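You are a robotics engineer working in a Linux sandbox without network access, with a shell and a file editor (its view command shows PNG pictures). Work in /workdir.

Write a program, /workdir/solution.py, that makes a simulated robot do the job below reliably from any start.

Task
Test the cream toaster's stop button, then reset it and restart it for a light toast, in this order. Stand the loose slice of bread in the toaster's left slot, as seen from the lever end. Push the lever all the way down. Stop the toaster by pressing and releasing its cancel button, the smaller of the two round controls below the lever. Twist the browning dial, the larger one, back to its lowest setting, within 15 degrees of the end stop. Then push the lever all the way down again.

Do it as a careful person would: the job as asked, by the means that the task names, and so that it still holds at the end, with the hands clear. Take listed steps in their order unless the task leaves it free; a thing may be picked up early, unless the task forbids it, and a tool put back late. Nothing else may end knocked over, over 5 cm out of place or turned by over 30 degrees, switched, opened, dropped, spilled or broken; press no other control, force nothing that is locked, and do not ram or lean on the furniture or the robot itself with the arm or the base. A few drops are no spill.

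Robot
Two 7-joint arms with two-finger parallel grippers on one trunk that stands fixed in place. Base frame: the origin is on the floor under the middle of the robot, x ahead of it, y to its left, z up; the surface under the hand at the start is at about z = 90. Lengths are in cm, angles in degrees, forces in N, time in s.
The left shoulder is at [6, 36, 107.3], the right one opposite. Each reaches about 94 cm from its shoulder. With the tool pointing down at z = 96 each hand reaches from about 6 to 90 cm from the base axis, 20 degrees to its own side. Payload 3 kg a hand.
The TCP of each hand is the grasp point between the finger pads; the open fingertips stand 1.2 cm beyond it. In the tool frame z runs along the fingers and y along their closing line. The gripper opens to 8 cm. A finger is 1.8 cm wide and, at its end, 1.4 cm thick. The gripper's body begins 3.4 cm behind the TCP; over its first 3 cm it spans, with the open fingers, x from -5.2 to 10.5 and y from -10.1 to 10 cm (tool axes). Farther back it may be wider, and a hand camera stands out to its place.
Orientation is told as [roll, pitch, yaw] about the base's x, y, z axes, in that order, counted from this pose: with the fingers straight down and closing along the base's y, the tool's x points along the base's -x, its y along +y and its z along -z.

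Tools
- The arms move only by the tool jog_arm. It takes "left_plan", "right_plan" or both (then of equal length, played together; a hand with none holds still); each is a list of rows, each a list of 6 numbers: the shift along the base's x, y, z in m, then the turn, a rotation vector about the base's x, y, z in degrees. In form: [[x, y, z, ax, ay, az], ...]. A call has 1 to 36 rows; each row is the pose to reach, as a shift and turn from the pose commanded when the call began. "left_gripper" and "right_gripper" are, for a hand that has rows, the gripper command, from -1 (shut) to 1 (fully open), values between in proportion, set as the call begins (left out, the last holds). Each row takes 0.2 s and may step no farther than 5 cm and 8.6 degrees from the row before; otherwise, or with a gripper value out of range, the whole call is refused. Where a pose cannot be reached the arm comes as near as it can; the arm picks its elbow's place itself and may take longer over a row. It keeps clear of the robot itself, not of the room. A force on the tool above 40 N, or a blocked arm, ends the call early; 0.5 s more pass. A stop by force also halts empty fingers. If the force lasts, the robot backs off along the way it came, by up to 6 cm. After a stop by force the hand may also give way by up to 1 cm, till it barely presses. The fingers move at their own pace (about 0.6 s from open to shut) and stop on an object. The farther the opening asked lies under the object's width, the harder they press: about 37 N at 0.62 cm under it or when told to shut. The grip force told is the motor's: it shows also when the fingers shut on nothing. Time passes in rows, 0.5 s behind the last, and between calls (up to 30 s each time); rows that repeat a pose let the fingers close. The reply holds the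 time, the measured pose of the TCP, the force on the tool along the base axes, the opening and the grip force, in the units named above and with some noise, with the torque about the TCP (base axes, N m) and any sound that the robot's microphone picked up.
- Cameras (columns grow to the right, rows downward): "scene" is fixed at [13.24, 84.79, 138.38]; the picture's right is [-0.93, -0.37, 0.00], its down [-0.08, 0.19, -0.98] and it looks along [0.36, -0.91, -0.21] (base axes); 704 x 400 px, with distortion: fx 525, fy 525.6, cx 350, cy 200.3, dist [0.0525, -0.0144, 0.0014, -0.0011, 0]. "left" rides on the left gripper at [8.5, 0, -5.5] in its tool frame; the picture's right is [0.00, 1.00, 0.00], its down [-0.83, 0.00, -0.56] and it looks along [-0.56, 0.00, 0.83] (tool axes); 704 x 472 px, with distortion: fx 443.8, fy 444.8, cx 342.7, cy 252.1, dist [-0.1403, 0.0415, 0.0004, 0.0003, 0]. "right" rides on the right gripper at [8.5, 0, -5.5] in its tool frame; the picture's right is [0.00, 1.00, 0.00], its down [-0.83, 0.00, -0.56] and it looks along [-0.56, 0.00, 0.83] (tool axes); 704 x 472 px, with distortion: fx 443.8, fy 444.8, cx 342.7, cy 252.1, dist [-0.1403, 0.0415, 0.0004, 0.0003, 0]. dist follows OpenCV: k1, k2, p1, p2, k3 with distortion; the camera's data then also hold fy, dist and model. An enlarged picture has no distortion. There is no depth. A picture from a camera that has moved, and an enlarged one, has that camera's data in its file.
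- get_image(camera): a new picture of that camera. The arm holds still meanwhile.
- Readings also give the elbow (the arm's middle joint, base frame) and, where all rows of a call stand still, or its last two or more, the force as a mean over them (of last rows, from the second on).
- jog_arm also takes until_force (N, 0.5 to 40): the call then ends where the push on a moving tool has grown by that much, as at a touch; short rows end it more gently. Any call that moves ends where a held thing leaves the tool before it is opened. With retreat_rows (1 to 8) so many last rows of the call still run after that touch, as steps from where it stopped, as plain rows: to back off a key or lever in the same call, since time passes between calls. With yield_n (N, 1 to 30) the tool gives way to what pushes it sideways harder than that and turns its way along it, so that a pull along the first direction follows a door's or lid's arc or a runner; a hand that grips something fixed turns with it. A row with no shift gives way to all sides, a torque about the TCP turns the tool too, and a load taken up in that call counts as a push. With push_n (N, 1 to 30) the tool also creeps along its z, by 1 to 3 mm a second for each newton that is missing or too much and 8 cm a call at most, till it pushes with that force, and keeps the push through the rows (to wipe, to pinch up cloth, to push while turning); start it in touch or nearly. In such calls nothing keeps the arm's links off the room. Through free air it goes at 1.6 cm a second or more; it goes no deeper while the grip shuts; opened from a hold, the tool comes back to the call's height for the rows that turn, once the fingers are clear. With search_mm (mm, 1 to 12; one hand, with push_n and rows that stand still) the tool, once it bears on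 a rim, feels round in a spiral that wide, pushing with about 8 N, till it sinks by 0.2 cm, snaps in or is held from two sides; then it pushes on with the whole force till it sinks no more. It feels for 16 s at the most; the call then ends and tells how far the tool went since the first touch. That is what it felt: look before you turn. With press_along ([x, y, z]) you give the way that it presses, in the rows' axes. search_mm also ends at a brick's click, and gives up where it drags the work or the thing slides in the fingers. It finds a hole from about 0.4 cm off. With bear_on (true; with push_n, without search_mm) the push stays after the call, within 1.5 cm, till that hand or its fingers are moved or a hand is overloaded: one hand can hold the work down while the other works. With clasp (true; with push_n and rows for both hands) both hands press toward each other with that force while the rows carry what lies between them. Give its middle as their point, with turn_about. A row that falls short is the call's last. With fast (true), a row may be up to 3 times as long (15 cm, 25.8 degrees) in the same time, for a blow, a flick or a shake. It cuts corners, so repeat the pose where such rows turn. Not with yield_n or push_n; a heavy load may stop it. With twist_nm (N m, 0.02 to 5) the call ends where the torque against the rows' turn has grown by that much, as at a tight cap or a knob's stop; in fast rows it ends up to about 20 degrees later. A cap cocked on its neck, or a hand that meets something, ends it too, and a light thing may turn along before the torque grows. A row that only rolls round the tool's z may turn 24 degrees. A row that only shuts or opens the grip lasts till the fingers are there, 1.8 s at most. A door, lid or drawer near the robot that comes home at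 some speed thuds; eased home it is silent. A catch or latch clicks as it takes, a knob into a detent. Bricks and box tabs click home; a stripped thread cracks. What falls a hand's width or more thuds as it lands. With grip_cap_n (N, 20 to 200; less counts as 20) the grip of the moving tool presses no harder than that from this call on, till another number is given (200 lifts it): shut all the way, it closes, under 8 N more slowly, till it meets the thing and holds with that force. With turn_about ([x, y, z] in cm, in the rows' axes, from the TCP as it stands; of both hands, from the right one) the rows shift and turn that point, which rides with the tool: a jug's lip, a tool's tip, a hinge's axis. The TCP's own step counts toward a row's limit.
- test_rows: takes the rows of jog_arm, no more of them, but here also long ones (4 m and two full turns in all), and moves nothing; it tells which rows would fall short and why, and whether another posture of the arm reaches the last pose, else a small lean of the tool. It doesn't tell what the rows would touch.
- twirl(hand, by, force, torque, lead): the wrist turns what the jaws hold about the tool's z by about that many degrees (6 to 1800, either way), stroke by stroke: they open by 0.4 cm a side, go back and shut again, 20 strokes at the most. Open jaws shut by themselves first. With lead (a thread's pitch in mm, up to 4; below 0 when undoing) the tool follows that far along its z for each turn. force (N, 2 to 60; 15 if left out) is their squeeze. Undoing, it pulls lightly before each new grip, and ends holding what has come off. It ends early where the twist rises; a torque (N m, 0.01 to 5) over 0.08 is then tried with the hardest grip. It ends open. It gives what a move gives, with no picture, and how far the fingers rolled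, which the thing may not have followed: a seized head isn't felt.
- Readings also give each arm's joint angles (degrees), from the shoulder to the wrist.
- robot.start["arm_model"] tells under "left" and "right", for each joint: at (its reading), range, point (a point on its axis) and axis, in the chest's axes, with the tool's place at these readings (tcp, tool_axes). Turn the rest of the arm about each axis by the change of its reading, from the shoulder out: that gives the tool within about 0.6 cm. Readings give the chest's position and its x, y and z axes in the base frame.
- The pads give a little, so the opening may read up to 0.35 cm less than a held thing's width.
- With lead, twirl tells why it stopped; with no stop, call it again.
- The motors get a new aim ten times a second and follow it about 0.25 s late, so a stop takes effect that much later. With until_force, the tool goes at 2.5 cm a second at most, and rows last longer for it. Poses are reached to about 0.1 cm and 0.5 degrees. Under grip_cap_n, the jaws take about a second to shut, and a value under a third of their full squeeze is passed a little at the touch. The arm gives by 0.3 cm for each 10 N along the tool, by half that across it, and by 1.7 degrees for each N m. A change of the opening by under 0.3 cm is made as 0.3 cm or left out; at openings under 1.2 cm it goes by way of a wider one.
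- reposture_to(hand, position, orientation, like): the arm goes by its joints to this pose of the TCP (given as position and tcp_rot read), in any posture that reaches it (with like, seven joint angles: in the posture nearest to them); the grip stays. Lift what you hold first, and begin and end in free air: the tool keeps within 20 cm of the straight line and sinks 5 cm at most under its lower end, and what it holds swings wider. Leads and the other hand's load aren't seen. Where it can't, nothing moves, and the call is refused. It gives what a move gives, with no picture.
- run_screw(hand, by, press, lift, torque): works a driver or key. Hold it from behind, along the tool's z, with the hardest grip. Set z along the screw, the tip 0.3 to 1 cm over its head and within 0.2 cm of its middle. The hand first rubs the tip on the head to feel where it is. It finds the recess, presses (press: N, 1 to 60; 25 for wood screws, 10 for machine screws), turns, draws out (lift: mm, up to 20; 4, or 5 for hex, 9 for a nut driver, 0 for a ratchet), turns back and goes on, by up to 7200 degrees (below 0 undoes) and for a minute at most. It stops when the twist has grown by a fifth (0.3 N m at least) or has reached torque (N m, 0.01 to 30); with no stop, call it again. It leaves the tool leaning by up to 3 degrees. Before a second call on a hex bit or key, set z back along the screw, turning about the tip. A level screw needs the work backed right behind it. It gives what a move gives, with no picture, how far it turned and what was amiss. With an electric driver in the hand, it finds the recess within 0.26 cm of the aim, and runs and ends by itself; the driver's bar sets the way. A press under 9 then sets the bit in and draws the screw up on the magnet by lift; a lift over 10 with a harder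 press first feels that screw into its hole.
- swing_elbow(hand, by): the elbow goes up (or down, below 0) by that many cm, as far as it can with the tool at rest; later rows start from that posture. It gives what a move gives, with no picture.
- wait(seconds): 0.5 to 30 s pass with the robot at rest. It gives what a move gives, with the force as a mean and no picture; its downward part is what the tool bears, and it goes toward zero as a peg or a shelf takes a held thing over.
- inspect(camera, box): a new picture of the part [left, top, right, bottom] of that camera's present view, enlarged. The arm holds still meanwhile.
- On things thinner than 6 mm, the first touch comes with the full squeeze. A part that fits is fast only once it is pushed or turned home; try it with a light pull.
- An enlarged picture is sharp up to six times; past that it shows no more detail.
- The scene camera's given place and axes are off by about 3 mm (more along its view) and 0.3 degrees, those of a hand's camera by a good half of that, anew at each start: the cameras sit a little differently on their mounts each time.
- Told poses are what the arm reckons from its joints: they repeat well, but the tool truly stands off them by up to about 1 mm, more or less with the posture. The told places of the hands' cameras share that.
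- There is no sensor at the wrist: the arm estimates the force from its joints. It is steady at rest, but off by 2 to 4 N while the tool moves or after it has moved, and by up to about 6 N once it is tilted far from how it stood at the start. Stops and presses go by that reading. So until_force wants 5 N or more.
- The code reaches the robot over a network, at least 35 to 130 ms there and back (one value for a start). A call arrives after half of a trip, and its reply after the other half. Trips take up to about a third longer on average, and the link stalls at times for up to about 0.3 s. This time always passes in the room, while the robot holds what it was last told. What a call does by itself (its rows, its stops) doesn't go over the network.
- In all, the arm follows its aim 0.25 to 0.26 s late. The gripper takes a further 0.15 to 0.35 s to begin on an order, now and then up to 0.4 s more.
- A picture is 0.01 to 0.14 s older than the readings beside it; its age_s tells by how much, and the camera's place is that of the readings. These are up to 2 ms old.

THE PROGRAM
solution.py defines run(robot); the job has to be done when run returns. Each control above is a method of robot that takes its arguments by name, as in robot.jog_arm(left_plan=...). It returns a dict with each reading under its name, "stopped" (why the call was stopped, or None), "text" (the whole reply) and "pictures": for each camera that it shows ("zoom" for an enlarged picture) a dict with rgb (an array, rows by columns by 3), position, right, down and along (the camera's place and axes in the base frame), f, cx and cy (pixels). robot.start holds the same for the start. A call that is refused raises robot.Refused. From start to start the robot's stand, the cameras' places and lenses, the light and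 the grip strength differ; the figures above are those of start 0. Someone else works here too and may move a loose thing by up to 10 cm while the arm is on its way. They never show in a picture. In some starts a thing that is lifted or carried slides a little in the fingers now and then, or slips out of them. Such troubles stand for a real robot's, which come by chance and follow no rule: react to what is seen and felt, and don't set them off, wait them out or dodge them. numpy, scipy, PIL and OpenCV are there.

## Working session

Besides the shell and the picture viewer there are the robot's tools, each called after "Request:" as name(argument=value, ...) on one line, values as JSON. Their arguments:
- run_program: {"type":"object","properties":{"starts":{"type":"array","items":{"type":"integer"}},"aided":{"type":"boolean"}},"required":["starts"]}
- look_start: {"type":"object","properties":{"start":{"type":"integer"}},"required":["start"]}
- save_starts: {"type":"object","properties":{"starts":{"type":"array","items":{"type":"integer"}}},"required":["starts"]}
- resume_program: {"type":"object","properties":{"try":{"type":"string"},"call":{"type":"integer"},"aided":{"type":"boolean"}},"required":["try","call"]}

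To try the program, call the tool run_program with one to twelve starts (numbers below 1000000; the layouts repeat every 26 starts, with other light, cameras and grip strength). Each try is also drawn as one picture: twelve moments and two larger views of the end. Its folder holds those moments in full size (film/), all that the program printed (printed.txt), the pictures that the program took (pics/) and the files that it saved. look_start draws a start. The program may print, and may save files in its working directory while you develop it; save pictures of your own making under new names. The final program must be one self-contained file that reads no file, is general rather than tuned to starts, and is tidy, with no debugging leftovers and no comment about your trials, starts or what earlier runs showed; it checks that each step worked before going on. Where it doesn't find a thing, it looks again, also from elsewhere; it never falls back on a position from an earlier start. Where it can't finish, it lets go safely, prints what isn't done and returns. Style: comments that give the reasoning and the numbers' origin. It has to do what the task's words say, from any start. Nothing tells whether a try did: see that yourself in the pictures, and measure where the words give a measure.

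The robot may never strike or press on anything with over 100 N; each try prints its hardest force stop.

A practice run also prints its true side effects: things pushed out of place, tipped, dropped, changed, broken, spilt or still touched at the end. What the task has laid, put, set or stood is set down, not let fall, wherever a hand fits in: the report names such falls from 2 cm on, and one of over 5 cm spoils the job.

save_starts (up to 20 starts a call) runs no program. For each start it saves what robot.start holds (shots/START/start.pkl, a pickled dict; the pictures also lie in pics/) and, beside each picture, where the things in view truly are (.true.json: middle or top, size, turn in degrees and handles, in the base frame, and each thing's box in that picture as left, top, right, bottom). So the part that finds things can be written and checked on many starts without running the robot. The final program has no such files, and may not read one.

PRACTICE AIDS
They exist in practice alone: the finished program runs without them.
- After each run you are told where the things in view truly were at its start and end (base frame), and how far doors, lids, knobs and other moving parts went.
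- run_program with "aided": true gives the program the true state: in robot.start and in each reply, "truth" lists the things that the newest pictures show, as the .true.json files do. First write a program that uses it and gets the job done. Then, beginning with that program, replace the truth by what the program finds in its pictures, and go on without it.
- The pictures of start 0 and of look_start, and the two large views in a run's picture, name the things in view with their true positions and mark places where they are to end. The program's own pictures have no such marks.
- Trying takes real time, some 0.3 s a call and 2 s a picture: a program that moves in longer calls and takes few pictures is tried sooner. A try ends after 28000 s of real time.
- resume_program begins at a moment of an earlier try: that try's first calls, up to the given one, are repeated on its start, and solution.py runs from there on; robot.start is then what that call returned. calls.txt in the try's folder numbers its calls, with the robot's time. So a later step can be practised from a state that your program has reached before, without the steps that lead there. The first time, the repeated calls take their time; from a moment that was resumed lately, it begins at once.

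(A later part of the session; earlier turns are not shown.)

```bash
cd /workdir/dev; ls; cat build.sh; wc -l p1_see.py p2_arm.py p3_job.py dbg.py; cat p1_see.py
```

```text
build.sh
data.py
dbg.py
e1.py
e2.py
e3.py
e4.py
e5.py
e6.py
e7.py
e8.py
e9.py
fs2.py
fs3.py
lg.sh
lib.py
m1.png
m2.png
mk.sh
mont.py
p1_see.py
p1_v1.py
p2_arm.py
p3_job.py
p3_v1.py
p3_v2.py
reach.py
short.sh
summ.py
summ2.py
t1.py
t10.py
t11.py
t12.py
t13.py
t14.py
t15.py
t16.py
t17.py
t18.py
t19.py
t2.py
t3.py
t4.py
t5.py
t6.py
t7.py
t8.py
t9.py
tools.py
v.sh
#!/bin/bash
# build.sh [dbg [extra.py]]
cd /workdir/dev
cat p1_see.py p2_arm.py p3_job.py > ../solution.py
if [ "$1" = dbg ]; then
  echo "_WRAP='mount_error find_toaster find_slice find_plate find_counter_edge lever_travel read_dial slots_hidden'.split()" >> ../solution.py
  [ -n "$2" ] && cat $2 >> ../solution.py
  cat dbg.py >> ../solution.py
fi
python3 -m py_compile ../solution.py
  388 p1_see.py
   85 p2_arm.py
  411 p3_job.py
   50 dbg.py
  934 total
"""Load a slice into the toaster, start it, cancel, turn the dial to its lowest, start it again.

The right hand does the work and the left hand's camera watches.  Lengths are in cm, angles in
degrees, forces in N.  Sizes of the toaster, the plate, the slice and the fingers were measured
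in rectified camera pictures; where those things stand is found anew from the pictures.
"""
import cv2
import numpy as np
from scipy.ndimage import map_coordinates
from scipy.spatial.transform import Rotation

X, Y, Z = np.eye(3)
COUNTER = 90.0                            # height of the work top, as the task gives it
DOWN = np.diag([-1.0, 1.0, -1.0])         # the tool's axes at roll = pitch = yaw = 0
CAMERA_AT = np.array([8.5, 0.0, -5.54])   # a hand camera's place in the tool frame
CAMERA_AXES = np.array([[0, 1, 0], [-0.8272, 0, -0.5619], [-0.5619, 0, 0.8272]])  # and its axes

# The toaster's own frame: origin on the counter under the middle of the lever end, x along the
# slots, y to the left as seen from that end.
TOASTER_TOP = 19.0
SLOT_FROM, SLOT_TO, SLOT_Y, SLOT_HALF = 5.1, 21.8, 2.8, 1.6
CARRIAGE = 12.0                           # what the slice stands on while the lever is up
SLIT_HALF, SLIT_FOOT = 0.35, 7.1          # the black slit that the lever runs in
LEVER_UP, LEVER_TRAVEL = 16.3, 7.6        # middle of the paddle, which stands out 2.6
BUTTON = np.array([-0.5, 3.0, 3.8])       # middle of its face; 1.3 across
DIAL = np.array([-1.35, -3.0, 3.8])       # middle of its face; 2.4 across

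PLATE_RADIUS = 8.15
PLATE_RINGS = ((7.66, 1.95), (7.06, 1.77))  # radius and height of its two painted rings
SLICE_THICK = 1.4
CRUMB = ((-4.6, -4.3), (4.2, -4.3), (5.0, -3.2), (5.0, 2.7), (4.3, 3.2), (4.2, 4.7), (1.4, 4.7),
         (0.7, 3.8), (-4.8, 3.8), (-5.0, -2.2))   # border of the slice's pale face, anticlockwise
CRUST = 0.6                               # width of the brown margin round it


class Trouble(Exception):
    """A step cannot be finished."""


# ---------------------------------------------------------------------------------- geometry

def unit(v):
    return np.asarray(v, float) / np.linalg.norm(v)


def turn(axis, degrees):
    return Rotation.from_rotvec(unit(axis) * np.radians(degrees)).as_matrix()


def heading(v):
    return np.degrees(np.arctan2(v[1], v[0]))


def tilted(pitch, yaw=0.0):
    """Tool axes with the fingers raised by pitch from straight down, towards the heading yaw."""
    return turn(Z, yaw) @ turn(Y, -pitch) @ DOWN


def lattice(*ranges):
    return np.stack(np.meshgrid(*ranges, indexing="ij"), -1).reshape(-1, len(ranges))


def placed(poses, points):
    """Points of a thing on the counter in the base frame, for each of its poses (x, y, yaw)."""
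    x, y, yaw = (np.asarray(poses, float)[..., k, None] for k in range(3))
    a, b, c = np.atleast_2d(points).T
    cos, sin = np.cos(np.radians(yaw)), np.sin(np.radians(yaw))
    return np.stack([x + cos * a - sin * b, y + sin * a + cos * b, COUNTER + c + 0 * x], -1)


def level(v):
    return v * (1, 1, 0)


def refine(score, guess, span, rounds=5, steps=9, shrink=0.45):
    """Maximise score on a shrinking grid, which unlike a gradient copes with picture grain."""
    offsets = lattice(*[np.linspace(-s, s, steps) for s in span])
    best = np.asarray(guess, float)
    for k in range(rounds):
        trials = best + offsets * shrink ** k
        values = score(trials)
        best = trials[values.argmax()]
    return best, values.max()


# ------------------------------------------------------------------------------------ vision

class View:
    """A picture that is read at points in space.

    Its layers are logarithms, so that differences in them don't depend on the exposure:
    light is the brightness, warmth is red over blue, counted from the grey of the counter.
    """

    def __init__(self, picture, shift=0.0, grey=None):
        self.origin = np.array(picture["position"], float) + shift
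        self.axes = np.array([picture[k] for k in ("right", "down", "along")], float)
        self.focal = np.array([picture["f"], picture.get("fy", picture["f"])])
        self.centre = np.array([picture["cx"], picture["cy"]])
        self.dist = picture.get("dist", (0.0,) * 5)
        rgb = cv2.GaussianBlur(picture["rgb"].astype(np.float32), (0, 0), 1.0) + 5
        self.light = np.log(rgb.mean(2))
        warmth = np.log(rgb[..., 0] / rgb[..., 2])
        if grey is None:                  # the counter is the commonest colour in a wide view
            counts, levels = np.histogram(warmth, 200, (-0.5, 0.5))
            grey = levels[np.convolve(counts, np.ones(7), "same").argmax()]
        self.grey, self.warmth = grey, warmth - grey

    def riding_with(self, arm):
        """This view in the frame of that arm's tool, in which a held thing stays put."""
        self.origin, self.axes = (self.origin - arm.tcp) @ arm.axes, self.axes @ arm.axes
        return self

    def pixels(self, points):
        local = (np.asarray(points, float) - self.origin) @ self.axes.T
        depth = np.maximum(local[..., 2], 1e-3)
        a, b = local[..., 0] / depth, local[..., 1] / depth
        k1, k2, p1, p2, k3 = self.dist
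        r2 = a * a + b * b
        radial = 1 + r2 * (k1 + r2 * (k2 + r2 * k3))
        uv = np.stack([a * radial + 2 * p1 * a * b + p2 * (r2 + 2 * a * a),
                       b * radial + 2 * p2 * a * b + p1 * (r2 + 2 * b * b)], -1)
        return np.where(r2[..., None] < 1.5, uv * self.focal + self.centre, -1e3)

    def read(self, layer, points):
        """The layer where the points appear; NaN outside the picture."""
        uv = self.pixels(points)
        return map_coordinates(layer, [uv[..., 1], uv[..., 0]], order=1, cval=np.nan)

    def contrast(self, dark, bright):
        """Mean contrast of point pairs.  It saturates, so no single edge outvotes the others."""
        step = self.read(self.light, bright) - self.read(self.light, dark)
        return np.nan_to_num(np.tanh(step)).mean(-1)


def pairs(edges, reach):
    """Dark and bright points to either side of edges: (from, to, towards bright, number)."""
    middle = np.vstack([np.linspace(a, b, n) for a, b, _, n in edges])
    across = np.vstack([np.tile(unit(d), (n, 1)) for _, _, d, n in edges])
    return middle - reach * across, middle + reach * across


def mount_error(view):
    """How far the hand camera sits off its told place (tool frame), from the open fingers.

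    The edges between each dark pad and its white backing show against any background.
    """
    edges = []
    for s in (-1, 1):
        edges += [((0.9, s * 4.91, -0.4), (0.9, s * 4.91, 0.7), s * Y, 5),
                  ((0.9, s * 4.65, -0.74), (0.9, s * 4.1, -1.29), s * Y - Z, 4),
                  ((0.9, s * 4.1, 0.91), (0.9, s * 4.7, 0.91), Z, 4)]
    dark, bright = pairs(edges, 0.1)
    axes = view.axes.T @ CAMERA_AXES
    tcp = view.origin - axes @ CAMERA_AT

    def score(shifts):
        return view.contrast(tcp + (dark - shifts[:, None]) @ axes.T,
                             tcp + (bright - shifts[:, None]) @ axes.T)

    shift, quality = refine(score, np.zeros(3), (0.45, 0.4, 0.6))
    return shift if quality > 0.4 else np.zeros(3)


def toaster_edges():
    """Outlines of the two slots, the lever's slit and the button: all dark on a bright ground."""
    edges = []
    for s in (-1, 1):
        for side in (-1, 1):
            y = s * SLOT_Y + side * SLOT_HALF
            edges.append(((SLOT_FROM + 1, y, TOASTER_TOP), (SLOT_TO - 1, y, TOASTER_TOP),
                          side * Y, 6))
        for x, out in ((SLOT_FROM, -X), (SLOT_TO, X)):
            edges.append(((x, s * SLOT_Y - 1, TOASTER_TOP), (x, s * SLOT_Y + 1, TOASTER_TOP),
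                          out, 3))
        edges.append(((0, s * SLIT_HALF, SLIT_FOOT + 0.4), (0, s * SLIT_HALF, 15), s * Y, 8))
    edges.append(((0, -0.15, SLIT_FOOT), (0, 0.15, SLIT_FOOT), -Z, 3))
    for angle in range(0, 360, 45):
        out = turn(X, angle) @ Z
        rim = BUTTON + 0.25 * X + 0.7 * out
        edges.append((rim, rim, out, 1))
    return edges


def fit_toaster(views, pose):
    """Sharpen a pose (x, y, yaw) that is right to a centimetre.  Returns it and its quality."""
    for reach, span in ((0.4, (1.2, 1.2, 6.0)), (0.15, (0.4, 0.4, 1.5))):
        dark, bright = pairs(toaster_edges(), reach)

        def score(poses):
            return np.mean([v.contrast(placed(poses, dark), placed(poses, bright))
                            for v in views], 0)

        pose, quality = refine(score, pose, span, 4)
    return pose, quality


def find_toaster(view, *guesses):
    """The toaster's pose, or None.  It may be anywhere in reach, lever end to the robot."""
    dark, bright = [], []
    for s in (-1, 1):
        for x in (6.5, 11, 15.5, 20):
            dark.append((x, s * SLOT_Y, TOASTER_TOP))
            bright.append((x, s * 6.2, TOASTER_TOP))
        for z in (8, 10.5, 13):
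            dark.append((0, 0, z))
            bright.append((0, s * 3.5, z))
        dark += [(6.5, s * SLOT_Y, TOASTER_TOP), (20, s * SLOT_Y, TOASTER_TOP), DIAL, BUTTON]
        bright += [(3, s * SLOT_Y, TOASTER_TOP), (23.5, s * SLOT_Y, TOASTER_TOP),
                   (0, 0, 4), (0, s * 3, 7)]
    poses = lattice(np.arange(40, 95, 1.0), np.arange(-55, 55, 1.0), np.arange(-30, 31, 7.5))
    thickened = cv2.erode(view.light, np.ones((7, 7)))      # lest the grid step over the slit
    steps = view.read(view.light, placed(poses, bright)) - view.read(thickened, placed(poses, dark))
    likeliest = poses[np.argsort(-np.nan_to_num(np.tanh(steps)).mean(-1))[:4]]
    pose, quality = max((fit_toaster([view], guess) for guess in (*guesses, *likeliest)),
                        key=lambda fit: fit[1])
    return pose if quality > 0.2 else None          # clutter gives 0.1, a half hidden toaster 0.3


def crumb_rim(out):
    """Points round the slice's face in its own frame, this far outside the crumb's border."""
    corners = np.pad(CRUMB, ((0, 0), (0, 1)))
    points = []
    for a, b in zip(corners, np.roll(corners, -1, 0)):
        count = int(np.linalg.norm(b - a) / 0.8 + 0.5)
        points += [a + (b - a) * (k + 0.5) / count + out * unit(np.cross(b - a, Z))
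                   for k in range(count)]
    return np.array(points)


class Slice:
    """A pose of the slice: the middle of the face in view, and axes with z out of that face."""

    def __init__(self, face, axes, quality=0.0):
        self.face, self.axes, self.quality = face, axes, quality
        self.normal = axes[:, 2]
        self.middle = face - self.normal * SLICE_THICK / 2
        self.outline = self.middle + crumb_rim(CRUST) @ axes.T

    def side_facing(self, wish):
        """The outward direction of that edge of the lying slice which points nearest to wish."""
        return max((unit(level(s * self.axes[:, k])) for k in (0, 1) for s in (-1, 1)),
                   key=lambda way: way @ wish)

    def edge(self, way):
        """The middle of the edge that points along way, taken over the width of the fingers."""
        offsets = self.outline - self.middle
        offsets = offsets[np.abs(offsets @ np.cross(Z, way)) < 1.5]
        far = offsets[(offsets @ way).argmax()]
        return self.middle + (far @ way) * way + far[2] * Z

    def fitted(self, views, shift=0.5, tilt=5.0, reach=0.3):
        """The pose near this one at which the crumb's border best meets the pictures.

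        Strong light bleaches the crumb to the grey of the counter, but in any light it is even
        and the crust is warmer.  So the border is where the warmth begins to rise.
        """
        rims = np.stack([crumb_rim(k * reach) for k in (-2, 0, 2)])

        def posed(changes):
            spins = Rotation.from_rotvec(changes[..., 3:], degrees=True).as_matrix()
            return self.face + changes[..., :3] @ self.axes.T, self.axes @ spins

        def score(changes):
            faces, spins = posed(changes)
            points = faces[:, None] + rims[:, None] @ spins.transpose(0, 2, 1)
            crumb, border, crust = np.stack([v.read(v.warmth, points) for v in views], 1)
            rise = np.tanh((crust - border) / 0.15) - np.tanh(np.abs(border - crumb) / 0.15)
            return np.nan_to_num(rise).mean((0, 2))

        change, quality = refine(score, np.zeros(6), [shift] * 3 + [tilt] * 3, 9, 3, 0.8)
        return Slice(*posed(change), quality)

    def shift_in(self, view):
        """How far from this pose the picture shows the slice.  A part of it in view is enough."""
        seen = np.isfinite(view.read(view.light, self.outline))
        now = self.fitted([view], 0.3, 3.0)
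        if seen.sum() < 8 or now.quality < 0.25 * seen.mean():
            return np.inf
        angles = (view.pixels(now.outline) - view.pixels(self.outline)) / view.focal
        depths = (self.outline - view.origin) @ view.axes[2]
        return (np.linalg.norm(angles, axis=1) * depths)[seen].mean()


def find_slice(views, middle, axes, half):
    """The slice within half of middle, roughly in the plane of the axes' x and y, or None.

    A square of rises in warmth is sought in the first view, at every place and angle.  The slice
    can lie on that square in eight ways, of which the best fit to all views is taken.
    """
    cell = 0.25
    a, b = np.meshgrid(*[np.arange(-h, h, cell) for h in half])
    points = middle + a[..., None] * axes[:, 0] + b[..., None] * axes[:, 1]
    warmth = views[0].read(views[0].warmth, points)

    def moved(layer, offset):
        return cv2.warpAffine(layer, np.column_stack([np.eye(2), -offset[:2] / cell]),
                              layer.shape[::-1])

    sides = []
    for angle in range(0, 360, 10):
        out, along = turn(Z, angle).T[:2]
        rise = np.nan_to_num(np.tanh((moved(warmth, 0.5 * out) - moved(warmth, -0.4 * out)) / 0.15))
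        rise = np.max([moved(rise, r * out) for r in (4.1, 4.55, 5.0)], 0)
        sides.append(np.mean([moved(rise, t * along) for t in np.linspace(-3.3, 3.3, 7)], 0))
    votes = np.reshape(sides, (4, 9, *a.shape)).mean(0)
    angle, row, column = np.unravel_index(votes.argmax(), votes.shape)
    guesses = [Slice(points[row, column], axes @ turn(Z, 10 * angle + more) * (1, flip, 1))
               for more in range(0, 360, 90) for flip in (-1, 1)]
    best = max((guess.fitted(views) for guess in guesses), key=lambda fit: fit.quality)
    if best.quality < 0.38:                         # clutter gives up to 0.3, the slice 0.5 to 0.8
        return None
    return best.fitted(views, 0.2, 2.5, 0.2)


def find_plate(view, near):
    """The middle of the plate, found by its dark painted rings within 16 cm of near, or None."""
    around = np.array([turn(Z, a) @ X for a in range(0, 360, 8)])
    rings = np.vstack([around * r + Z * h for r, h in PLATE_RINGS])
    outward = np.vstack([around + 0.5 * Z] * 2) * 0.28

    def score(places):
        at = np.column_stack([places, np.full(len(places), COUNTER)])[:, None] + rings
        line = view.read(view.light, at)
        ridge = np.minimum(view.read(view.light, at + outward),
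                           view.read(view.light, at - outward)) - line
        return np.nan_to_num(np.clip(ridge / 0.15, 0, 1)).mean(-1)

    places = near[:2] + lattice(*[np.arange(-16, 16, 0.2)] * 2)
    middle, quality = refine(score, places[score(places).argmax()], (0.2, 0.2), 2)
    return np.append(middle, COUNTER) if quality > 0.25 else None   # about the share of ring seen


def find_counter_edge(view, y):
    """The x at which the grey top ends in its wooden front, or None.

    The median along 30 cm of the edge passes over a slice or a plate that lies there.
    """
    xs = np.arange(25, 60, 0.1)
    warmth = view.read(view.warmth, lattice(xs, y + np.arange(-12, 18), (COUNTER,)))
    warmth = np.median(np.nan_to_num(warmth).reshape(len(xs), -1), 1)
    wood = np.flatnonzero(warmth > 0.5 * warmth.max())
    return xs[wood[-1]] if warmth.max() > 0.4 else None


def slots_hidden(view, toaster):
    """How many cm of the left and of the right slot are hidden, seen from the left and above."""
    def light(y):
        line = lattice(np.arange(SLOT_FROM + 0.5, SLOT_TO - 0.4, 0.25), (y,), (TOASTER_TOP,))
        return view.read(view.light, placed(toaster, line))

    black = np.median(light(6.2)) - 0.8             # far darker than the cream top beside them
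    return [0.25 * np.sum(light(y) > black) for y in (SLOT_Y - 0.8, -SLOT_Y - 1.1)]


def lever_travel(view, toaster):
    """How far the lever is down: the paddle is the one dark thing beside the slit."""
    travels = np.arange(-0.6, LEVER_TRAVEL + 0.7, 0.1)
    paddle = lattice((-2.0,), (-1.2, -0.8, 0.8, 1.2), LEVER_UP + np.linspace(-0.9, 0.9, 7))
    light = np.array([view.read(view.light, placed(toaster, paddle - t * Z)).mean()
                      for t in travels])
    if np.isnan(light).any() or np.median(light) - light.min() < 0.4:
        return None
    return travels[light.argmin()]


def read_dial(view, toaster):
    """The middle of the dial's face, and its white pointer's angle, clockwise from the top.

    The pointer stands at the top, on the figure 1, when the dial is at its lowest stop.
    """
    axes = turn(Z, toaster[2])
    angles = np.arange(-55, 305)
    spokes = np.array([axes @ turn(X, a) @ Z for a in angles])
    lower = spokes[(angles > 70) & (angles < 290)][::10]    # the knob's side hides the upper rim
    guess = placed(toaster, DIAL)[0]

    def score(shifts):
        at = (guess + shifts @ axes.T[1:])[:, None]
        return view.contrast(at + 1.05 * lower, at + 1.3 * lower)

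    shift, quality = refine(score, np.zeros(2), (0.8, 0.8))
    middle = guess + shift @ axes.T[1:]
    light = view.read(view.light, middle + spokes[:, None] * np.linspace(0.5, 1.0, 6)[:, None])
    light = np.convolve(np.nan_to_num(light).mean(1), np.ones(11) / 11, "same")
    if quality < 0.3 or light.max() - np.median(light) < 0.4:
        return None
    return middle, angles[light.argmax()]
```

```bash
cd /workdir/dev; cat p2_arm.py; cat dbg.py
```

```text
# -------------------------------------------------------------------------------------- arms

class Arm:
    """One arm with its camera, moved to poses in the base frame."""

    def __init__(self, robot, side):
        self.robot, self.side = robot, side
        self.note(robot.start)
        first = View(robot.start["pictures"][side])
        self.grey, self.mount = first.grey, mount_error(first)
        self.first_view = View(robot.start["pictures"][side], self.axes @ self.mount)

    def note(self, reply):
        self.tcp = np.array(reply[self.side + "_position"], float)
        angles = reply[self.side + "_tcp_rot"]
        self.axes = Rotation.from_euler("xyz", angles, degrees=True).as_matrix() @ DOWN
        self.gap = reply[self.side + "_finger_gap"]
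        self.reply = reply

    def move(self, *ways, step=4.0, swing=8.0, gap=None, hold=0, **options):
        """Go straight through the poses (tcp, axes).  Returns why it stopped early, if it did.

        step and swing are the most that one row shifts and turns, so they set the speed.
        """
        poses, (tcp, axes) = [], (self.tcp, self.axes)
        for goal, goal_axes in ways:
            spin = Rotation.from_matrix(goal_axes @ axes.T).as_rotvec(degrees=True)
            count = int(max(np.linalg.norm(goal - tcp) / step, np.linalg.norm(spin) / swing)) + 1
            for share in np.arange(1, count + 1) / count:
                poses.append((tcp + (goal - tcp) * share,
                              Rotation.from_rotvec(spin * share, degrees=True).as_matrix() @ axes))
            tcp, axes = goal, goal_axes
        poses += poses[-1:] * hold
        if gap is not None:
            options[self.side + "_gripper"] = gap / 4 - 1
        for first in range(0, len(poses), 36):
            options[self.side + "_plan"] = [
                [*map(float, (p - self.tcp) / 100),
                 *map(float, Rotation.from_matrix(r @ self.axes.T).as_rotvec(degrees=True))]
                for p, r in poses[first:first + 36]]
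            self.note(self.robot.jog_arm(**options))
            if self.reply["stopped"]:
                break
        return self.reply["stopped"]

    def is_at(self, tcp, axes):
        off = np.degrees(Rotation.from_matrix(axes @ self.axes.T).magnitude())
        return np.linalg.norm(tcp - self.tcp) < 1.0 and off < 4

    def travel(self, *ways, **options):
        """A move through free air, which has to arrive."""
        stopped = self.move(*ways, **options)
        if not self.is_at(*ways[-1]):
            raise Trouble(f"the {self.side} arm did not get through ({stopped or 'out of reach'})")

    def grip(self, gap, **options):
        self.move((self.tcp, self.axes), gap=gap, hold=5, **options)

    def view(self, around=None, half=None):
        """A new picture; enlarged to half cm round a point, if one is given."""
        if around is None:
            picture = self.robot.get_image(camera=self.side)["pictures"][self.side]
        else:
            wide = self.robot.start["pictures"][self.side]
            local = CAMERA_AXES @ (self.axes.T @ (around - self.tcp) - CAMERA_AT)
            middle = wide["f"] * local[:2] / local[2] + (wide["cx"], wide["cy"])
            reach = wide["f"] * half / local[2]
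            box = np.clip([middle - reach, middle + reach], 0, wide["rgb"].shape[1::-1])
            picture = self.robot.inspect(camera=self.side,
                                         box=[int(b) for b in box.ravel()])["pictures"]["zoom"]
        return View(picture, self.axes @ self.mount, self.grey)


def camera_pose(place, axes):
    """The pose of the tool with these axes that has its camera at place."""
    return place - axes @ CAMERA_AT, axes


def aimed_pose(place, target):
    """The pose of the tool that has its camera at place, level and looking at target."""
    sight = unit(target - place)
    lean = np.degrees(np.arccos(-sight[2]) - np.arccos(CAMERA_AXES[2, 2]))
    return camera_pose(place, tilted(lean, heading(sight)))


# ======== debugging wrapper (dev only)
import sys as _sys, inspect as _insp
np.set_printoptions(precision=2, suppress=True, linewidth=200)
_LOG = open('log.txt', 'w')
def _log(*a): print(*a, file=_LOG, flush=True)
_T = {}
def _truth(rep):
    t = rep.get('truth')
    if isinstance(t, dict): t = t.get('things', t)
    for x in t or []: _T[x['name']] = x
    return {x['name'] for x in t or []}
def _caller():
    return '<'.join(f.function for f in _insp.stack()[2:7] if f.function not in ('w', 'move', 'travel', 'run', '_run', '<module>', '_move'))[:34]
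_mv = Arm.move
def _move(self, *w, **k):
    r = _mv(self, *w, **k); R = self.reply; h = self.side
    extra = [l for l in R['text'].split('\n') if l.startswith('heard')]
    _log(f"t={R['clock']:.1f} {_caller()} {h[0]} p={self.tcp} e={np.linalg.norm(self.tcp-w[-1][0]):.2f} r={R[h+'_tcp_rot']} F={R[h+'_contact_force']} g={R[h+'_finger_gap']}/{R[h+'_grip_force']} q={np.round(R[h+'_joint angles']).astype(int).tolist()}", (r or '')[:70], *extra)
    return r
Arm.move = _move
_N = [0]
def _short(v):
    if isinstance(v, Slice): return f'q={v.quality:.2f} mid={v.middle} n={v.normal} x={v.axes[:,0]} det={np.linalg.det(v.axes):.0f}'
    if isinstance(v, list): return str([float(x) for x in v])
    if isinstance(v, np.ndarray) and v.ndim == 2 and len(v) > 8: return f'outline[{v.min(0)}..{v.max(0)}]'
    if isinstance(v, tuple): return '(' + ', '.join(_short(x) for x in v) + ')'
    if isinstance(v, (float, np.floating)): return f'{v:.2f}'
    return str(v).replace('\n', '')
def _wrap(f, name):
    def w(*a, **k):
        r = f(*a, **k); _log('   ', name, _short(r)); return r
    return w
for _n in _WRAP if '_WRAP' in globals() else ():
    if _n in globals(): globals()[_n] = _wrap(globals()[_n], _n)
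    elif hasattr(Job, _n): setattr(Job, _n, _wrap(getattr(Job, _n), _n))
Slice.shift_in = _wrap(Slice.shift_in, 'shift_in')
_run = run
def run(robot):
    for m in ('get_image', 'inspect'):
        def mk(f, m):
            def g(**k):
                rep = f(**k); seen = _truth(rep); _N[0] += 1
                s = _T.get('slice of bread') if 'slice of bread' in seen else None
                _log('  PIC', _N[0], m, k.get('camera'), s and (s['centre'], s.get('top_z')) or '')
                return rep
            return g
        setattr(robot, m, mk(getattr(robot, m), m))
    _run(robot)
```

```bash
cd /workdir/dev; cat p3_job.py
```

```text
# --------------------------------------------------------------------------------------- job

OVERHANG = 2.4        # of the slice past a rim: room for a finger, yet too little to droop
PINCH = 0.8           # opening that holds the soft slice at about 1 N, far below what dents it
ENTRY_PITCH = 44.0    # with less pitch the arm cannot reach over a toaster that stands far back
SEATED_PITCH = 37.0   # the same at the foot of the way down
PLATE_BERTH = 15.5    # the plate's radius and half the slice's diagonal


class Job:
    def __init__(self, robot):
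        self.left, self.right = Arm(robot, "left"), Arm(robot, "right")
        self.toaster = None       # x, y and yaw
        self.plate = None         # its middle
        self.slice_at = None      # where the slice last lay
        self.way_back = []        # while the slice may be in the fingers: how it was lifted

    # ---- the toaster's place

    def at(self, *point):
        """A point of the toaster's frame in the base frame."""
        return placed(self.toaster, point)[0]

    def facing(self, pitch, yaw=0.0):
        return tilted(pitch, self.toaster[2] + yaw)

    def search_toaster(self):
        """Look for it with the left camera from a row of high places."""
        for y, yaw in ((10, 0), (10, -25), (30, 0), (5, -45)):
            self.left.travel((np.array([45.0, y, 130.0]), tilted(10, yaw)))
            self.toaster = find_toaster(self.left.view())
            if self.toaster is not None:
                return
        raise Trouble("the toaster was not found")

    def toaster_stayed(self, view):
        """Find the toaster anew, since it is loose.  Tells whether it stands where it stood."""
        before, now = self.toaster, find_toaster(view, self.toaster)
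        if now is not None:
            self.toaster = now
        return now is not None and np.linalg.norm(now[:2] - before[:2]) < 1.0

    def watch_toaster(self):
        """A picture from its left, which shows the slots, the lever end and a held slice."""
        for attempt in range(4):
            if self.toaster is None or attempt == 2:
                self.search_toaster()
            pose = aimed_pose(self.at(-8, 28, 39), self.at(3, 0, 27))
            if not self.left.is_at(*pose):
                self.left.travel(pose)
            view = self.left.view()
            if self.toaster_stayed(view):
                return view
        raise Trouble("the toaster was lost from sight")

    def slice_stands(self, view):
        """The part that stands out of the left slot hides 11 to 13 cm of it, and not the other."""
        left, right = slots_hidden(view, self.toaster)
        return left > 7 and right < 6

    # ---- finding the slice

    def look_down(self, target):
        """The right camera looks at target from above, with the fingers clear of the toaster."""
        place = np.array([min(target[0] - 6, 62), target[1], COUNTER + 30])
        tcp, axes = camera_pose(place, tilted(-12))
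        above = level(self.right.tcp) + max(self.right.tcp[2], tcp[2] - 4) * Z
        self.right.travel((above, self.right.axes), (tcp, axes), gap=8)
        return self.right.view()

    def spot_slice(self, view):
        """Note where a wide view shows the slice, anywhere in reach."""
        bread = find_slice([view], np.array([60, -15, COUNTER + 2]), np.eye(3), (35, 65))
        self.slice_at = bread and bread.middle

    def survey(self):
        """The lying slice, seen from close above.  Where it is not, wide looks are tried."""
        for y in (None, -30, -10, -55):
            if y is not None:
                self.right.travel((np.array([42.0, y, 130.0]), DOWN), gap=8)
                self.spot_slice(self.right.view())
            for _ in range(3):
                if self.slice_at is None:
                    break
                aim = level(self.slice_at) + (COUNTER + 2) * Z
                view = self.look_down(aim)
                bread = find_slice([view], aim, np.eye(3), (18, 22))
                self.slice_at = bread and bread.middle
                if bread and np.linalg.norm(bread.middle - aim) < 4:
                    plate = find_plate(view, bread.middle)
                    self.plate = self.plate if plate is None else plate
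                    return bread
        raise Trouble("the slice was not found")

    # ---- taking it: it is wider than the grip, so one edge is first made to overhang

    def push_slice(self, bread, way, distance):
        """Slide the slice along way with the shut fingers, which skim the plate 3 mm clear."""
        rear = bread.edge(-way)
        sole = lattice((-0.9, 0.9), (-1.2, 0.0, 1.2), (1.2,))
        outside = np.clip(rear[2] - COUNTER - 1.4, 0, 2.4)      # just under the rear edge

        def pose(along):
            spot = rear + along * way
            # Leaning forward lifts the fingers' heel off the rim's slope behind the slice.
            lean = np.interp((self.plate - spot) @ way, (-1, 2.5, 4.5, 8, 9.5), (0, 5, 14, 14, 0))
            axes = tilted(lean, heading(-way))
            tcp = spot - axes @ (0.9, 0, 1.2)
            corners = tcp + sole @ axes.T
            radii = np.linalg.norm(level(corners - self.plate), axis=1)
            ground = np.interp(radii, (5.0, 7.8, 8.7, 9.5), (0.95, 2.4, 2.4, outside))
            tcp = tcp + Z * ((COUNTER + ground - corners[:, 2]).max() + 0.3)
            return tcp, axes @ turn(Z, 180 * (way[0] > 0.75))   # the wrist cannot face backwards

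        tcp, axes = pose(-0.5)
        self.right.travel((tcp + 5 * Z, axes), gap=0)
        if bread.shift_in(self.right.view()) > 1.0:
            return
        if not self.right.move((tcp, axes), step=1.0, until_force=6):
            # The soft edge gives by about 0.3 before the slice follows.
            self.right.move(*map(pose, np.arange(distance + 0.3, -0.5, -0.7)[::-1]),
                            step=0.8, until_force=8)
            self.slice_at = bread.middle + distance * way
        self.right.move((self.right.tcp - 0.7 * way + 2 * Z, self.right.axes), step=1.0)

    def draw_slice(self, bread, way, goal):
        """Draw the slice over the counter with two fingertips on top, till way points at -x."""
        path = np.linspace(level(bread.middle), level(goal), 16)
        if self.plate is not None:
            offsets = path - level(self.plate)
            radii = np.linalg.norm(offsets, axis=1)
            berth = np.minimum(radii[0] + 1.2 * np.arange(16), PLATE_BERTH)
            path += offsets * (np.maximum(berth / radii, 1) - 1)[:, None]
        # The hand needs 8 cm before the toaster, and it turns only on the later part of the way.
        touch = -X * np.clip(bread.middle[0] + 8 - self.toaster[0], 0, 2.5)
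        yaws = -heading(-way) * np.clip(np.linspace(-0.5, 1.1, 16), 0, 1)
        flat = COUNTER + SLICE_THICK
        top = bread.face[2] - touch @ bread.normal / bread.normal[2]
        tops = np.interp(range(16), (0, 5), (top if top > flat + 0.6 else flat, flat))
        # At this pitch the tips reach 1.3 below the TCP; DIP into the crumb makes them hold.
        poses = [(spot + turn(Z, yaw) @ touch + (z + 1.3 - DIP) * Z, tilted(10, yaw))
                 for spot, yaw, z in zip(path, yaws, tops)]
        tcp, axes = poses[0]
        self.right.travel((level(tcp) - 3 * X + self.right.tcp[2] * Z, axes), gap=3)
        if self.right.move((tcp + 6 * Z, axes), until_force=8):
            raise Trouble("the slice lies out of the hand's reach")
        if bread.shift_in(self.right.view()) > 1.5:
            return
        if not self.right.move((tcp, axes), step=0.8, until_force=6):
            self.right.move(*poses[1:], step=0.8, swing=4, until_force=8)
            self.slice_at = self.right.tcp
        self.right.move((self.right.tcp + 3 * Z, self.right.axes), step=1.0)

    def scoop_slice(self, bread, way, height):
        """Put one finger under the overhanging edge, pinch the slice and hang it upright.

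        The hand is 20 cm wide, so the counter lets it lean only 42 degrees from upright.  It comes
        35 degrees askew, so that the slice later hangs level from a hand that reaches forward.
        """
        edge = level(bread.edge(way)) + (COUNTER + height) * Z
        edge -= 1.3 * np.cross(Z, way)                      # the askew fingers end up mid-edge
        axes = turn(Z, heading(-way) - 125) @ turn(X, 42) @ DOWN
        across = axes[:, 1]
        tcp = edge + 0.6 * axes[:, 2] + 2.8 * across        # the edge meets the lower pad's root
        self.right.travel((tcp + 3 * way + 9 * Z, axes), gap=5.6)
        if bread.shift_in(self.right.view()) > 1.0:
            return
        if self.right.move((tcp + 3 * way, axes), step=1.5, until_force=7):
            return
        tcp, under = tcp - 0.6 * way + 1.8 * Z, tcp
        self.right.move((under, axes), (tcp, axes), step=0.6)
        self.right.move((tcp - 0.5 * across, axes), step=0.2, gap=3)
        self.right.grip(PINCH)
        tcp, upright = self.right.tcp, tilted(35, heading(-way) - 90)
        lift = [(tcp - 2 * way + 4 * Z, axes), (tcp - 4 * way + 12 * Z, upright)]
        above = level(lift[-1][0]) + (COUNTER + 28) * Z, upright
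        self.way_back = [above, *lift[::-1], (tcp - 2 * way + 2.5 * Z, axes)]
        self.right.travel(*lift, step=1.0, swing=4)
        self.right.travel(above, step=2.5)

    def take_from_plate(self, bread):
        """One step towards a pinch at the plate's right rim, where the hand has most room."""
        way = bread.side_facing(-Y)
        edge = bread.edge(way) - self.plate
        aside = edge @ np.cross(Z, way)
        missing = OVERHANG + np.sqrt(max(PLATE_RADIUS ** 2 - aside ** 2, 0)) - edge @ way
        if abs(aside) > 2.5:
            self.push_slice(bread, -np.sign(aside) * np.cross(Z, way), abs(aside))
        elif not -1.2 < missing < 0.6:
            self.push_slice(bread, np.sign(missing) * way, abs(missing))
        else:
            self.scoop_slice(bread, way, 2.5)               # the height of the rim

    def take_from_counter(self, bread):
        """One step towards a pinch at the counter's front edge, beside the plate."""
        lane = min(bread.middle[1], self.toaster[1])
        if self.plate is not None and abs(lane - self.plate[1]) < PLATE_BERTH:
            lane = self.plate[1] + np.copysign(PLATE_BERTH, lane - self.plate[1] + 5)
        for x in (40, 33, 50):
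            front = find_counter_edge(self.look_down((x, lane)), lane)
            if front is not None:
                break
        else:
            raise Trouble("the counter's edge was not found")
        way = bread.side_facing(-X)
        inset = (bread.edge(way) - bread.middle) @ way - OVERHANG - 0.3
        if abs(bread.middle[0] - front - inset) > 0.6 or abs(heading(-way)) > 10:
            self.draw_slice(bread, way, np.array([front + inset, lane, COUNTER]))
        else:
            self.scoop_slice(bread, way, -0.3)

    def take_slice(self):
        """Look before each step, since the slice may have been moved or not have followed."""
        for _ in range(10):
            bread = self.survey()
            # Within 11 cm of the plate's middle the slice is on the plate or leans on its rim.
            if self.plate is not None and np.linalg.norm(level(bread.middle - self.plate)) < 11:
                self.take_from_plate(bread)
            else:
                self.take_from_counter(bread)
            if self.way_back:
                return
        raise Trouble("the slice could not be picked up")

    def put_back(self):
        """Open the fingers only low over where the slice was taken, in case they still have it."""
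        way_back, self.way_back = self.way_back, []
        if way_back:
            above = level(self.right.tcp) + max(self.right.tcp[2], COUNTER + 30) * Z
            self.right.move((above, self.right.axes), way_back[0], step=2.5, swing=5)
            self.right.move(*way_back[1:], step=1.5, swing=5)
            self.right.grip(5.6)
            self.right.move((self.right.tcp - 5 * self.right.axes[:, 2], self.right.axes), step=1.5)

    # ---- loading it

    def measure_held(self):
        """The held slice in the tool frame, or None if the fingers are empty.

        The pinch twists it by some degrees, so it is shown to the left camera at two angles.
        """
        views = []
        for yaw in (45, 0):
            self.right.travel((self.at(-8, -2, 32), self.facing(ENTRY_PITCH, yaw)),
                              step=2.5, swing=5, hold=2)
            views.append(self.left.view(self.right.tcp - 3.5 * Z, 10).riding_with(self.right))
        below = self.right.axes.T @ (-4.5 * Z)
        return find_slice(views[::-1], below + PINCH / 2 * Y, turn(X, -90), (11, 11))

    def slot_pose(self, bread, pitch, lowest):
        """The tool's pose that has the held slice in line with the left slot, this far down."""
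        axes = turn(Z, 90 - heading(tilted(pitch) @ bread.normal)) @ tilted(pitch)
        points = bread.outline @ axes.T
        # The fingers are too thick for the slot, and their tips reach 1.5 below the TCP.
        z = max(lowest - points[:, 2].min(), TOASTER_TOP + 1.8)
        inside = points[points[:, 2] < max(points[:, 2].min() + 4, TOASTER_TOP + 1 - z)]
        x = SLOT_FROM + 1.0 + max(4.2, -inside[:, 0].min())
        y = SLOT_Y - (inside[:, 1].min() + inside[:, 1].max()) / 2
        return self.at(x, y, z), turn(Z, self.toaster[2]) @ axes

    def insert_slice(self):
        """Lower the slice into the left slot, one corner first, and let go on the carriage."""
        # A shift since it was measured is a slide; the slot forgives one of about a centimetre.
        for slack in (0.6, 0.8, 1.0, 1.0):
            self.watch_toaster()
            bread = self.measure_held()
            if bread is None:
                return
            over = self.slot_pose(bread, ENTRY_PITCH, TOASTER_TOP + 1.3)
            self.right.travel(over, step=2.5, hold=2)
            view = self.left.view()
            if not self.toaster_stayed(view) or bread.shift_in(view.riding_with(self.right)) > slack:
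                continue
            down = [self.slot_pose(bread, pitch, lowest) for pitch, lowest in
                    zip(np.linspace(ENTRY_PITCH, SEATED_PITCH, 5),
                        np.linspace(TOASTER_TOP - 0.5, CARRIAGE + 0.1, 5))]
            self.right.move(*down, step=0.6, until_force=7)
            if self.right.is_at(*down[-1]):
                self.right.grip(3.5)
                self.way_back = []
                self.right.travel((self.right.tcp - 2 * self.right.axes[:, 2], self.right.axes),
                                  (self.at(2, SLOT_Y, 28), self.facing(ENTRY_PITCH)), step=1.5)
                return
            self.right.travel(over, step=1.0)

    def load(self):
        self.toaster = find_toaster(self.left.first_view)
        self.watch_toaster()
        self.spot_slice(self.right.first_view)
        for _ in range(4):
            self.take_slice()
            self.insert_slice()
            self.put_back()
            if self.slice_stands(self.watch_toaster()):
                return
        raise Trouble("the slice did not get into the slot")

    # ---- the controls

    def read_lever(self):
        """How far the lever is down, and the left camera's view.  Both views place the toaster."""
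        for _ in range(3):
            self.right.travel(self.reading_pose(), gap=8)
            side = self.watch_toaster()
            if self.right.is_at(*self.reading_pose()):
                front = self.right.view()
                self.toaster = fit_toaster([side, front], self.toaster)[0]
                travel = lever_travel(front, self.toaster)
                if travel is not None:
                    return travel, side
        raise Trouble("the lever was not found")

    def reading_pose(self):
        return aimed_pose(self.at(-21, 0, 27), self.at(0, 0, 13))

    def push_lever(self):
        """Press the paddle down with the shut fingers, and see that it stays there."""
        if not self.slice_stands(self.read_lever()[1]):
            raise Trouble("the slice no longer stands in the slot")
        for force in (9, 16, 25):
            # At this pitch the tips pass 0.4 clear of the toaster, and they bear on the paddle
            # with the TCP 1.6 over its middle.
            axes, foot = self.facing(55), LEVER_UP - LEVER_TRAVEL + 1.6
            self.right.travel((self.at(-4, 0, LEVER_UP + 4), axes),
                              (self.at(-1.95, 0, LEVER_UP + 3), axes), gap=0, grip_cap_n=200)
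            if self.right.gap > 0.5:
                self.right.grip(0)
            self.right.move((self.at(-1.95, 0, foot + 0.3), axes), step=0.8, hold=1)
            self.right.move((self.at(-1.95, 0, foot - 1.0), axes), step=0.15, until_force=force)
            self.right.move((self.at(-2.3, 0, foot + 1.5), axes), (self.at(-8, 0, foot + 3), axes),
                            step=1.5)
            travel, side = self.read_lever()
            if travel > LEVER_TRAVEL - 0.8:
                if self.slice_stands(side):
                    raise Trouble("the slice did not sink with the lever")
                return
        raise Trouble("the lever does not stay down")

    def cancel(self):
        """Press the button with one fingertip, the other in free air, until the lever is up."""
        for force in (10, 18, 28):
            axes, ahead = self.facing(45), self.facing(90)[:, 2]
            tcp = self.at(*BUTTON) + 0.1 * Z - axes @ (-0.8, -2.2, 1.1)   # that tip's front edge
            self.right.travel((tcp - 6 * ahead + 3 * Z, axes), (tcp - 1.2 * ahead, axes), gap=3)
            # The button sinks 0.2, and the arm gives by up to 0.3 for each 10 N.
            self.right.move((tcp + (0.3 + force / 25) * ahead, axes), step=0.15, until_force=force)
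            self.right.move((tcp - 6 * ahead + Z, axes), step=1.5)
            if self.read_lever()[0] < 1.0:
                return
        raise Trouble("the button did not release the lever")

    def dial_pose(self, middle, twist, back):
        """The fingers either side of the dial, turned about its axis.  The hand leans to clear
        the counter."""
        ahead = self.facing(90)[:, 2]
        axes = turn(ahead, twist) @ self.facing(42)
        return middle - back * ahead - axes @ (0, 0, 0.3), axes

    def reset_dial(self):
        """Turn the dial anticlockwise to its stop, reading its pointer before and after."""
        middle = self.at(*DIAL)
        for _ in range(8):
            self.right.travel(self.dial_pose(middle, 0, 5), gap=4.2)
            reading = read_dial(self.right.view(), self.toaster)
            if reading is None:
                self.read_lever()
                middle = self.at(*DIAL)
                continue
            middle, angle = reading
            if angle < 7:                           # half of the 15 degrees that the task allows
                return
            # Past 20 degrees either way an end of the hand would touch the counter.
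            strokes = int(np.ceil(angle / 38))
            half = (angle + 2) / strokes / 2
            self.right.travel(self.dial_pose(middle, half, 2))
            for _ in range(strokes):
                self.right.move(self.dial_pose(middle, half, 0.05), step=0.6, until_force=7)
                self.right.grip(0, grip_cap_n=20)
                self.right.move(*[self.dial_pose(middle, a, 0.05)
                                  for a in np.linspace(half, -half, 9)[1:]], twist_nm=0.7)
                self.right.grip(4.2)
                self.right.move(*[self.dial_pose(middle, a, 0.4) for a in (0, half)])
        raise Trouble("the dial did not reach its stop")

    def let_go(self):
        """Lay down what may be held, open the fingers and back away along them."""
        self.put_back()
        self.right.grip(max(self.right.gap, 4.2))
        self.right.move((self.right.tcp - 8 * self.right.axes[:, 2], self.right.axes), step=1.5)


DIP = 0.4


def run(robot):
    job = Job(robot)
    steps = [("stand the slice in the left slot", job.load),
             ("push the lever down", job.push_lever),
             ("press cancel", job.cancel),
             ("turn the dial to its lowest", job.reset_dial),
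             ("push the lever down again", job.push_lever)]
    for number, (_, step) in enumerate(steps):
        try:
            step()
        except (Trouble, robot.Refused) as reason:
            print(f"Stopped: {reason}.  Not done: " + "; ".join(n for n, _ in steps[number:]))
            job.let_go()
            return
    print("Done.")
```

```bash
cd /workdir/dev; ./build.sh dbg && echo built; cat lg.sh
```

```text
built
#!/bin/bash
# lg.sh RUN [from] [to]
sed -n "${2:-1},${3:-999}p" /workdir/runs/$1/log.txt | sed -E 's/<(load|take_slice|_run_code|push_lever|survey)//g; s/ +/ /g; s/\[ /[/g; s/ \]/]/g; s/, /,/g; s/stopped in row/STOP/' | cut -c1-${4:-175}
```

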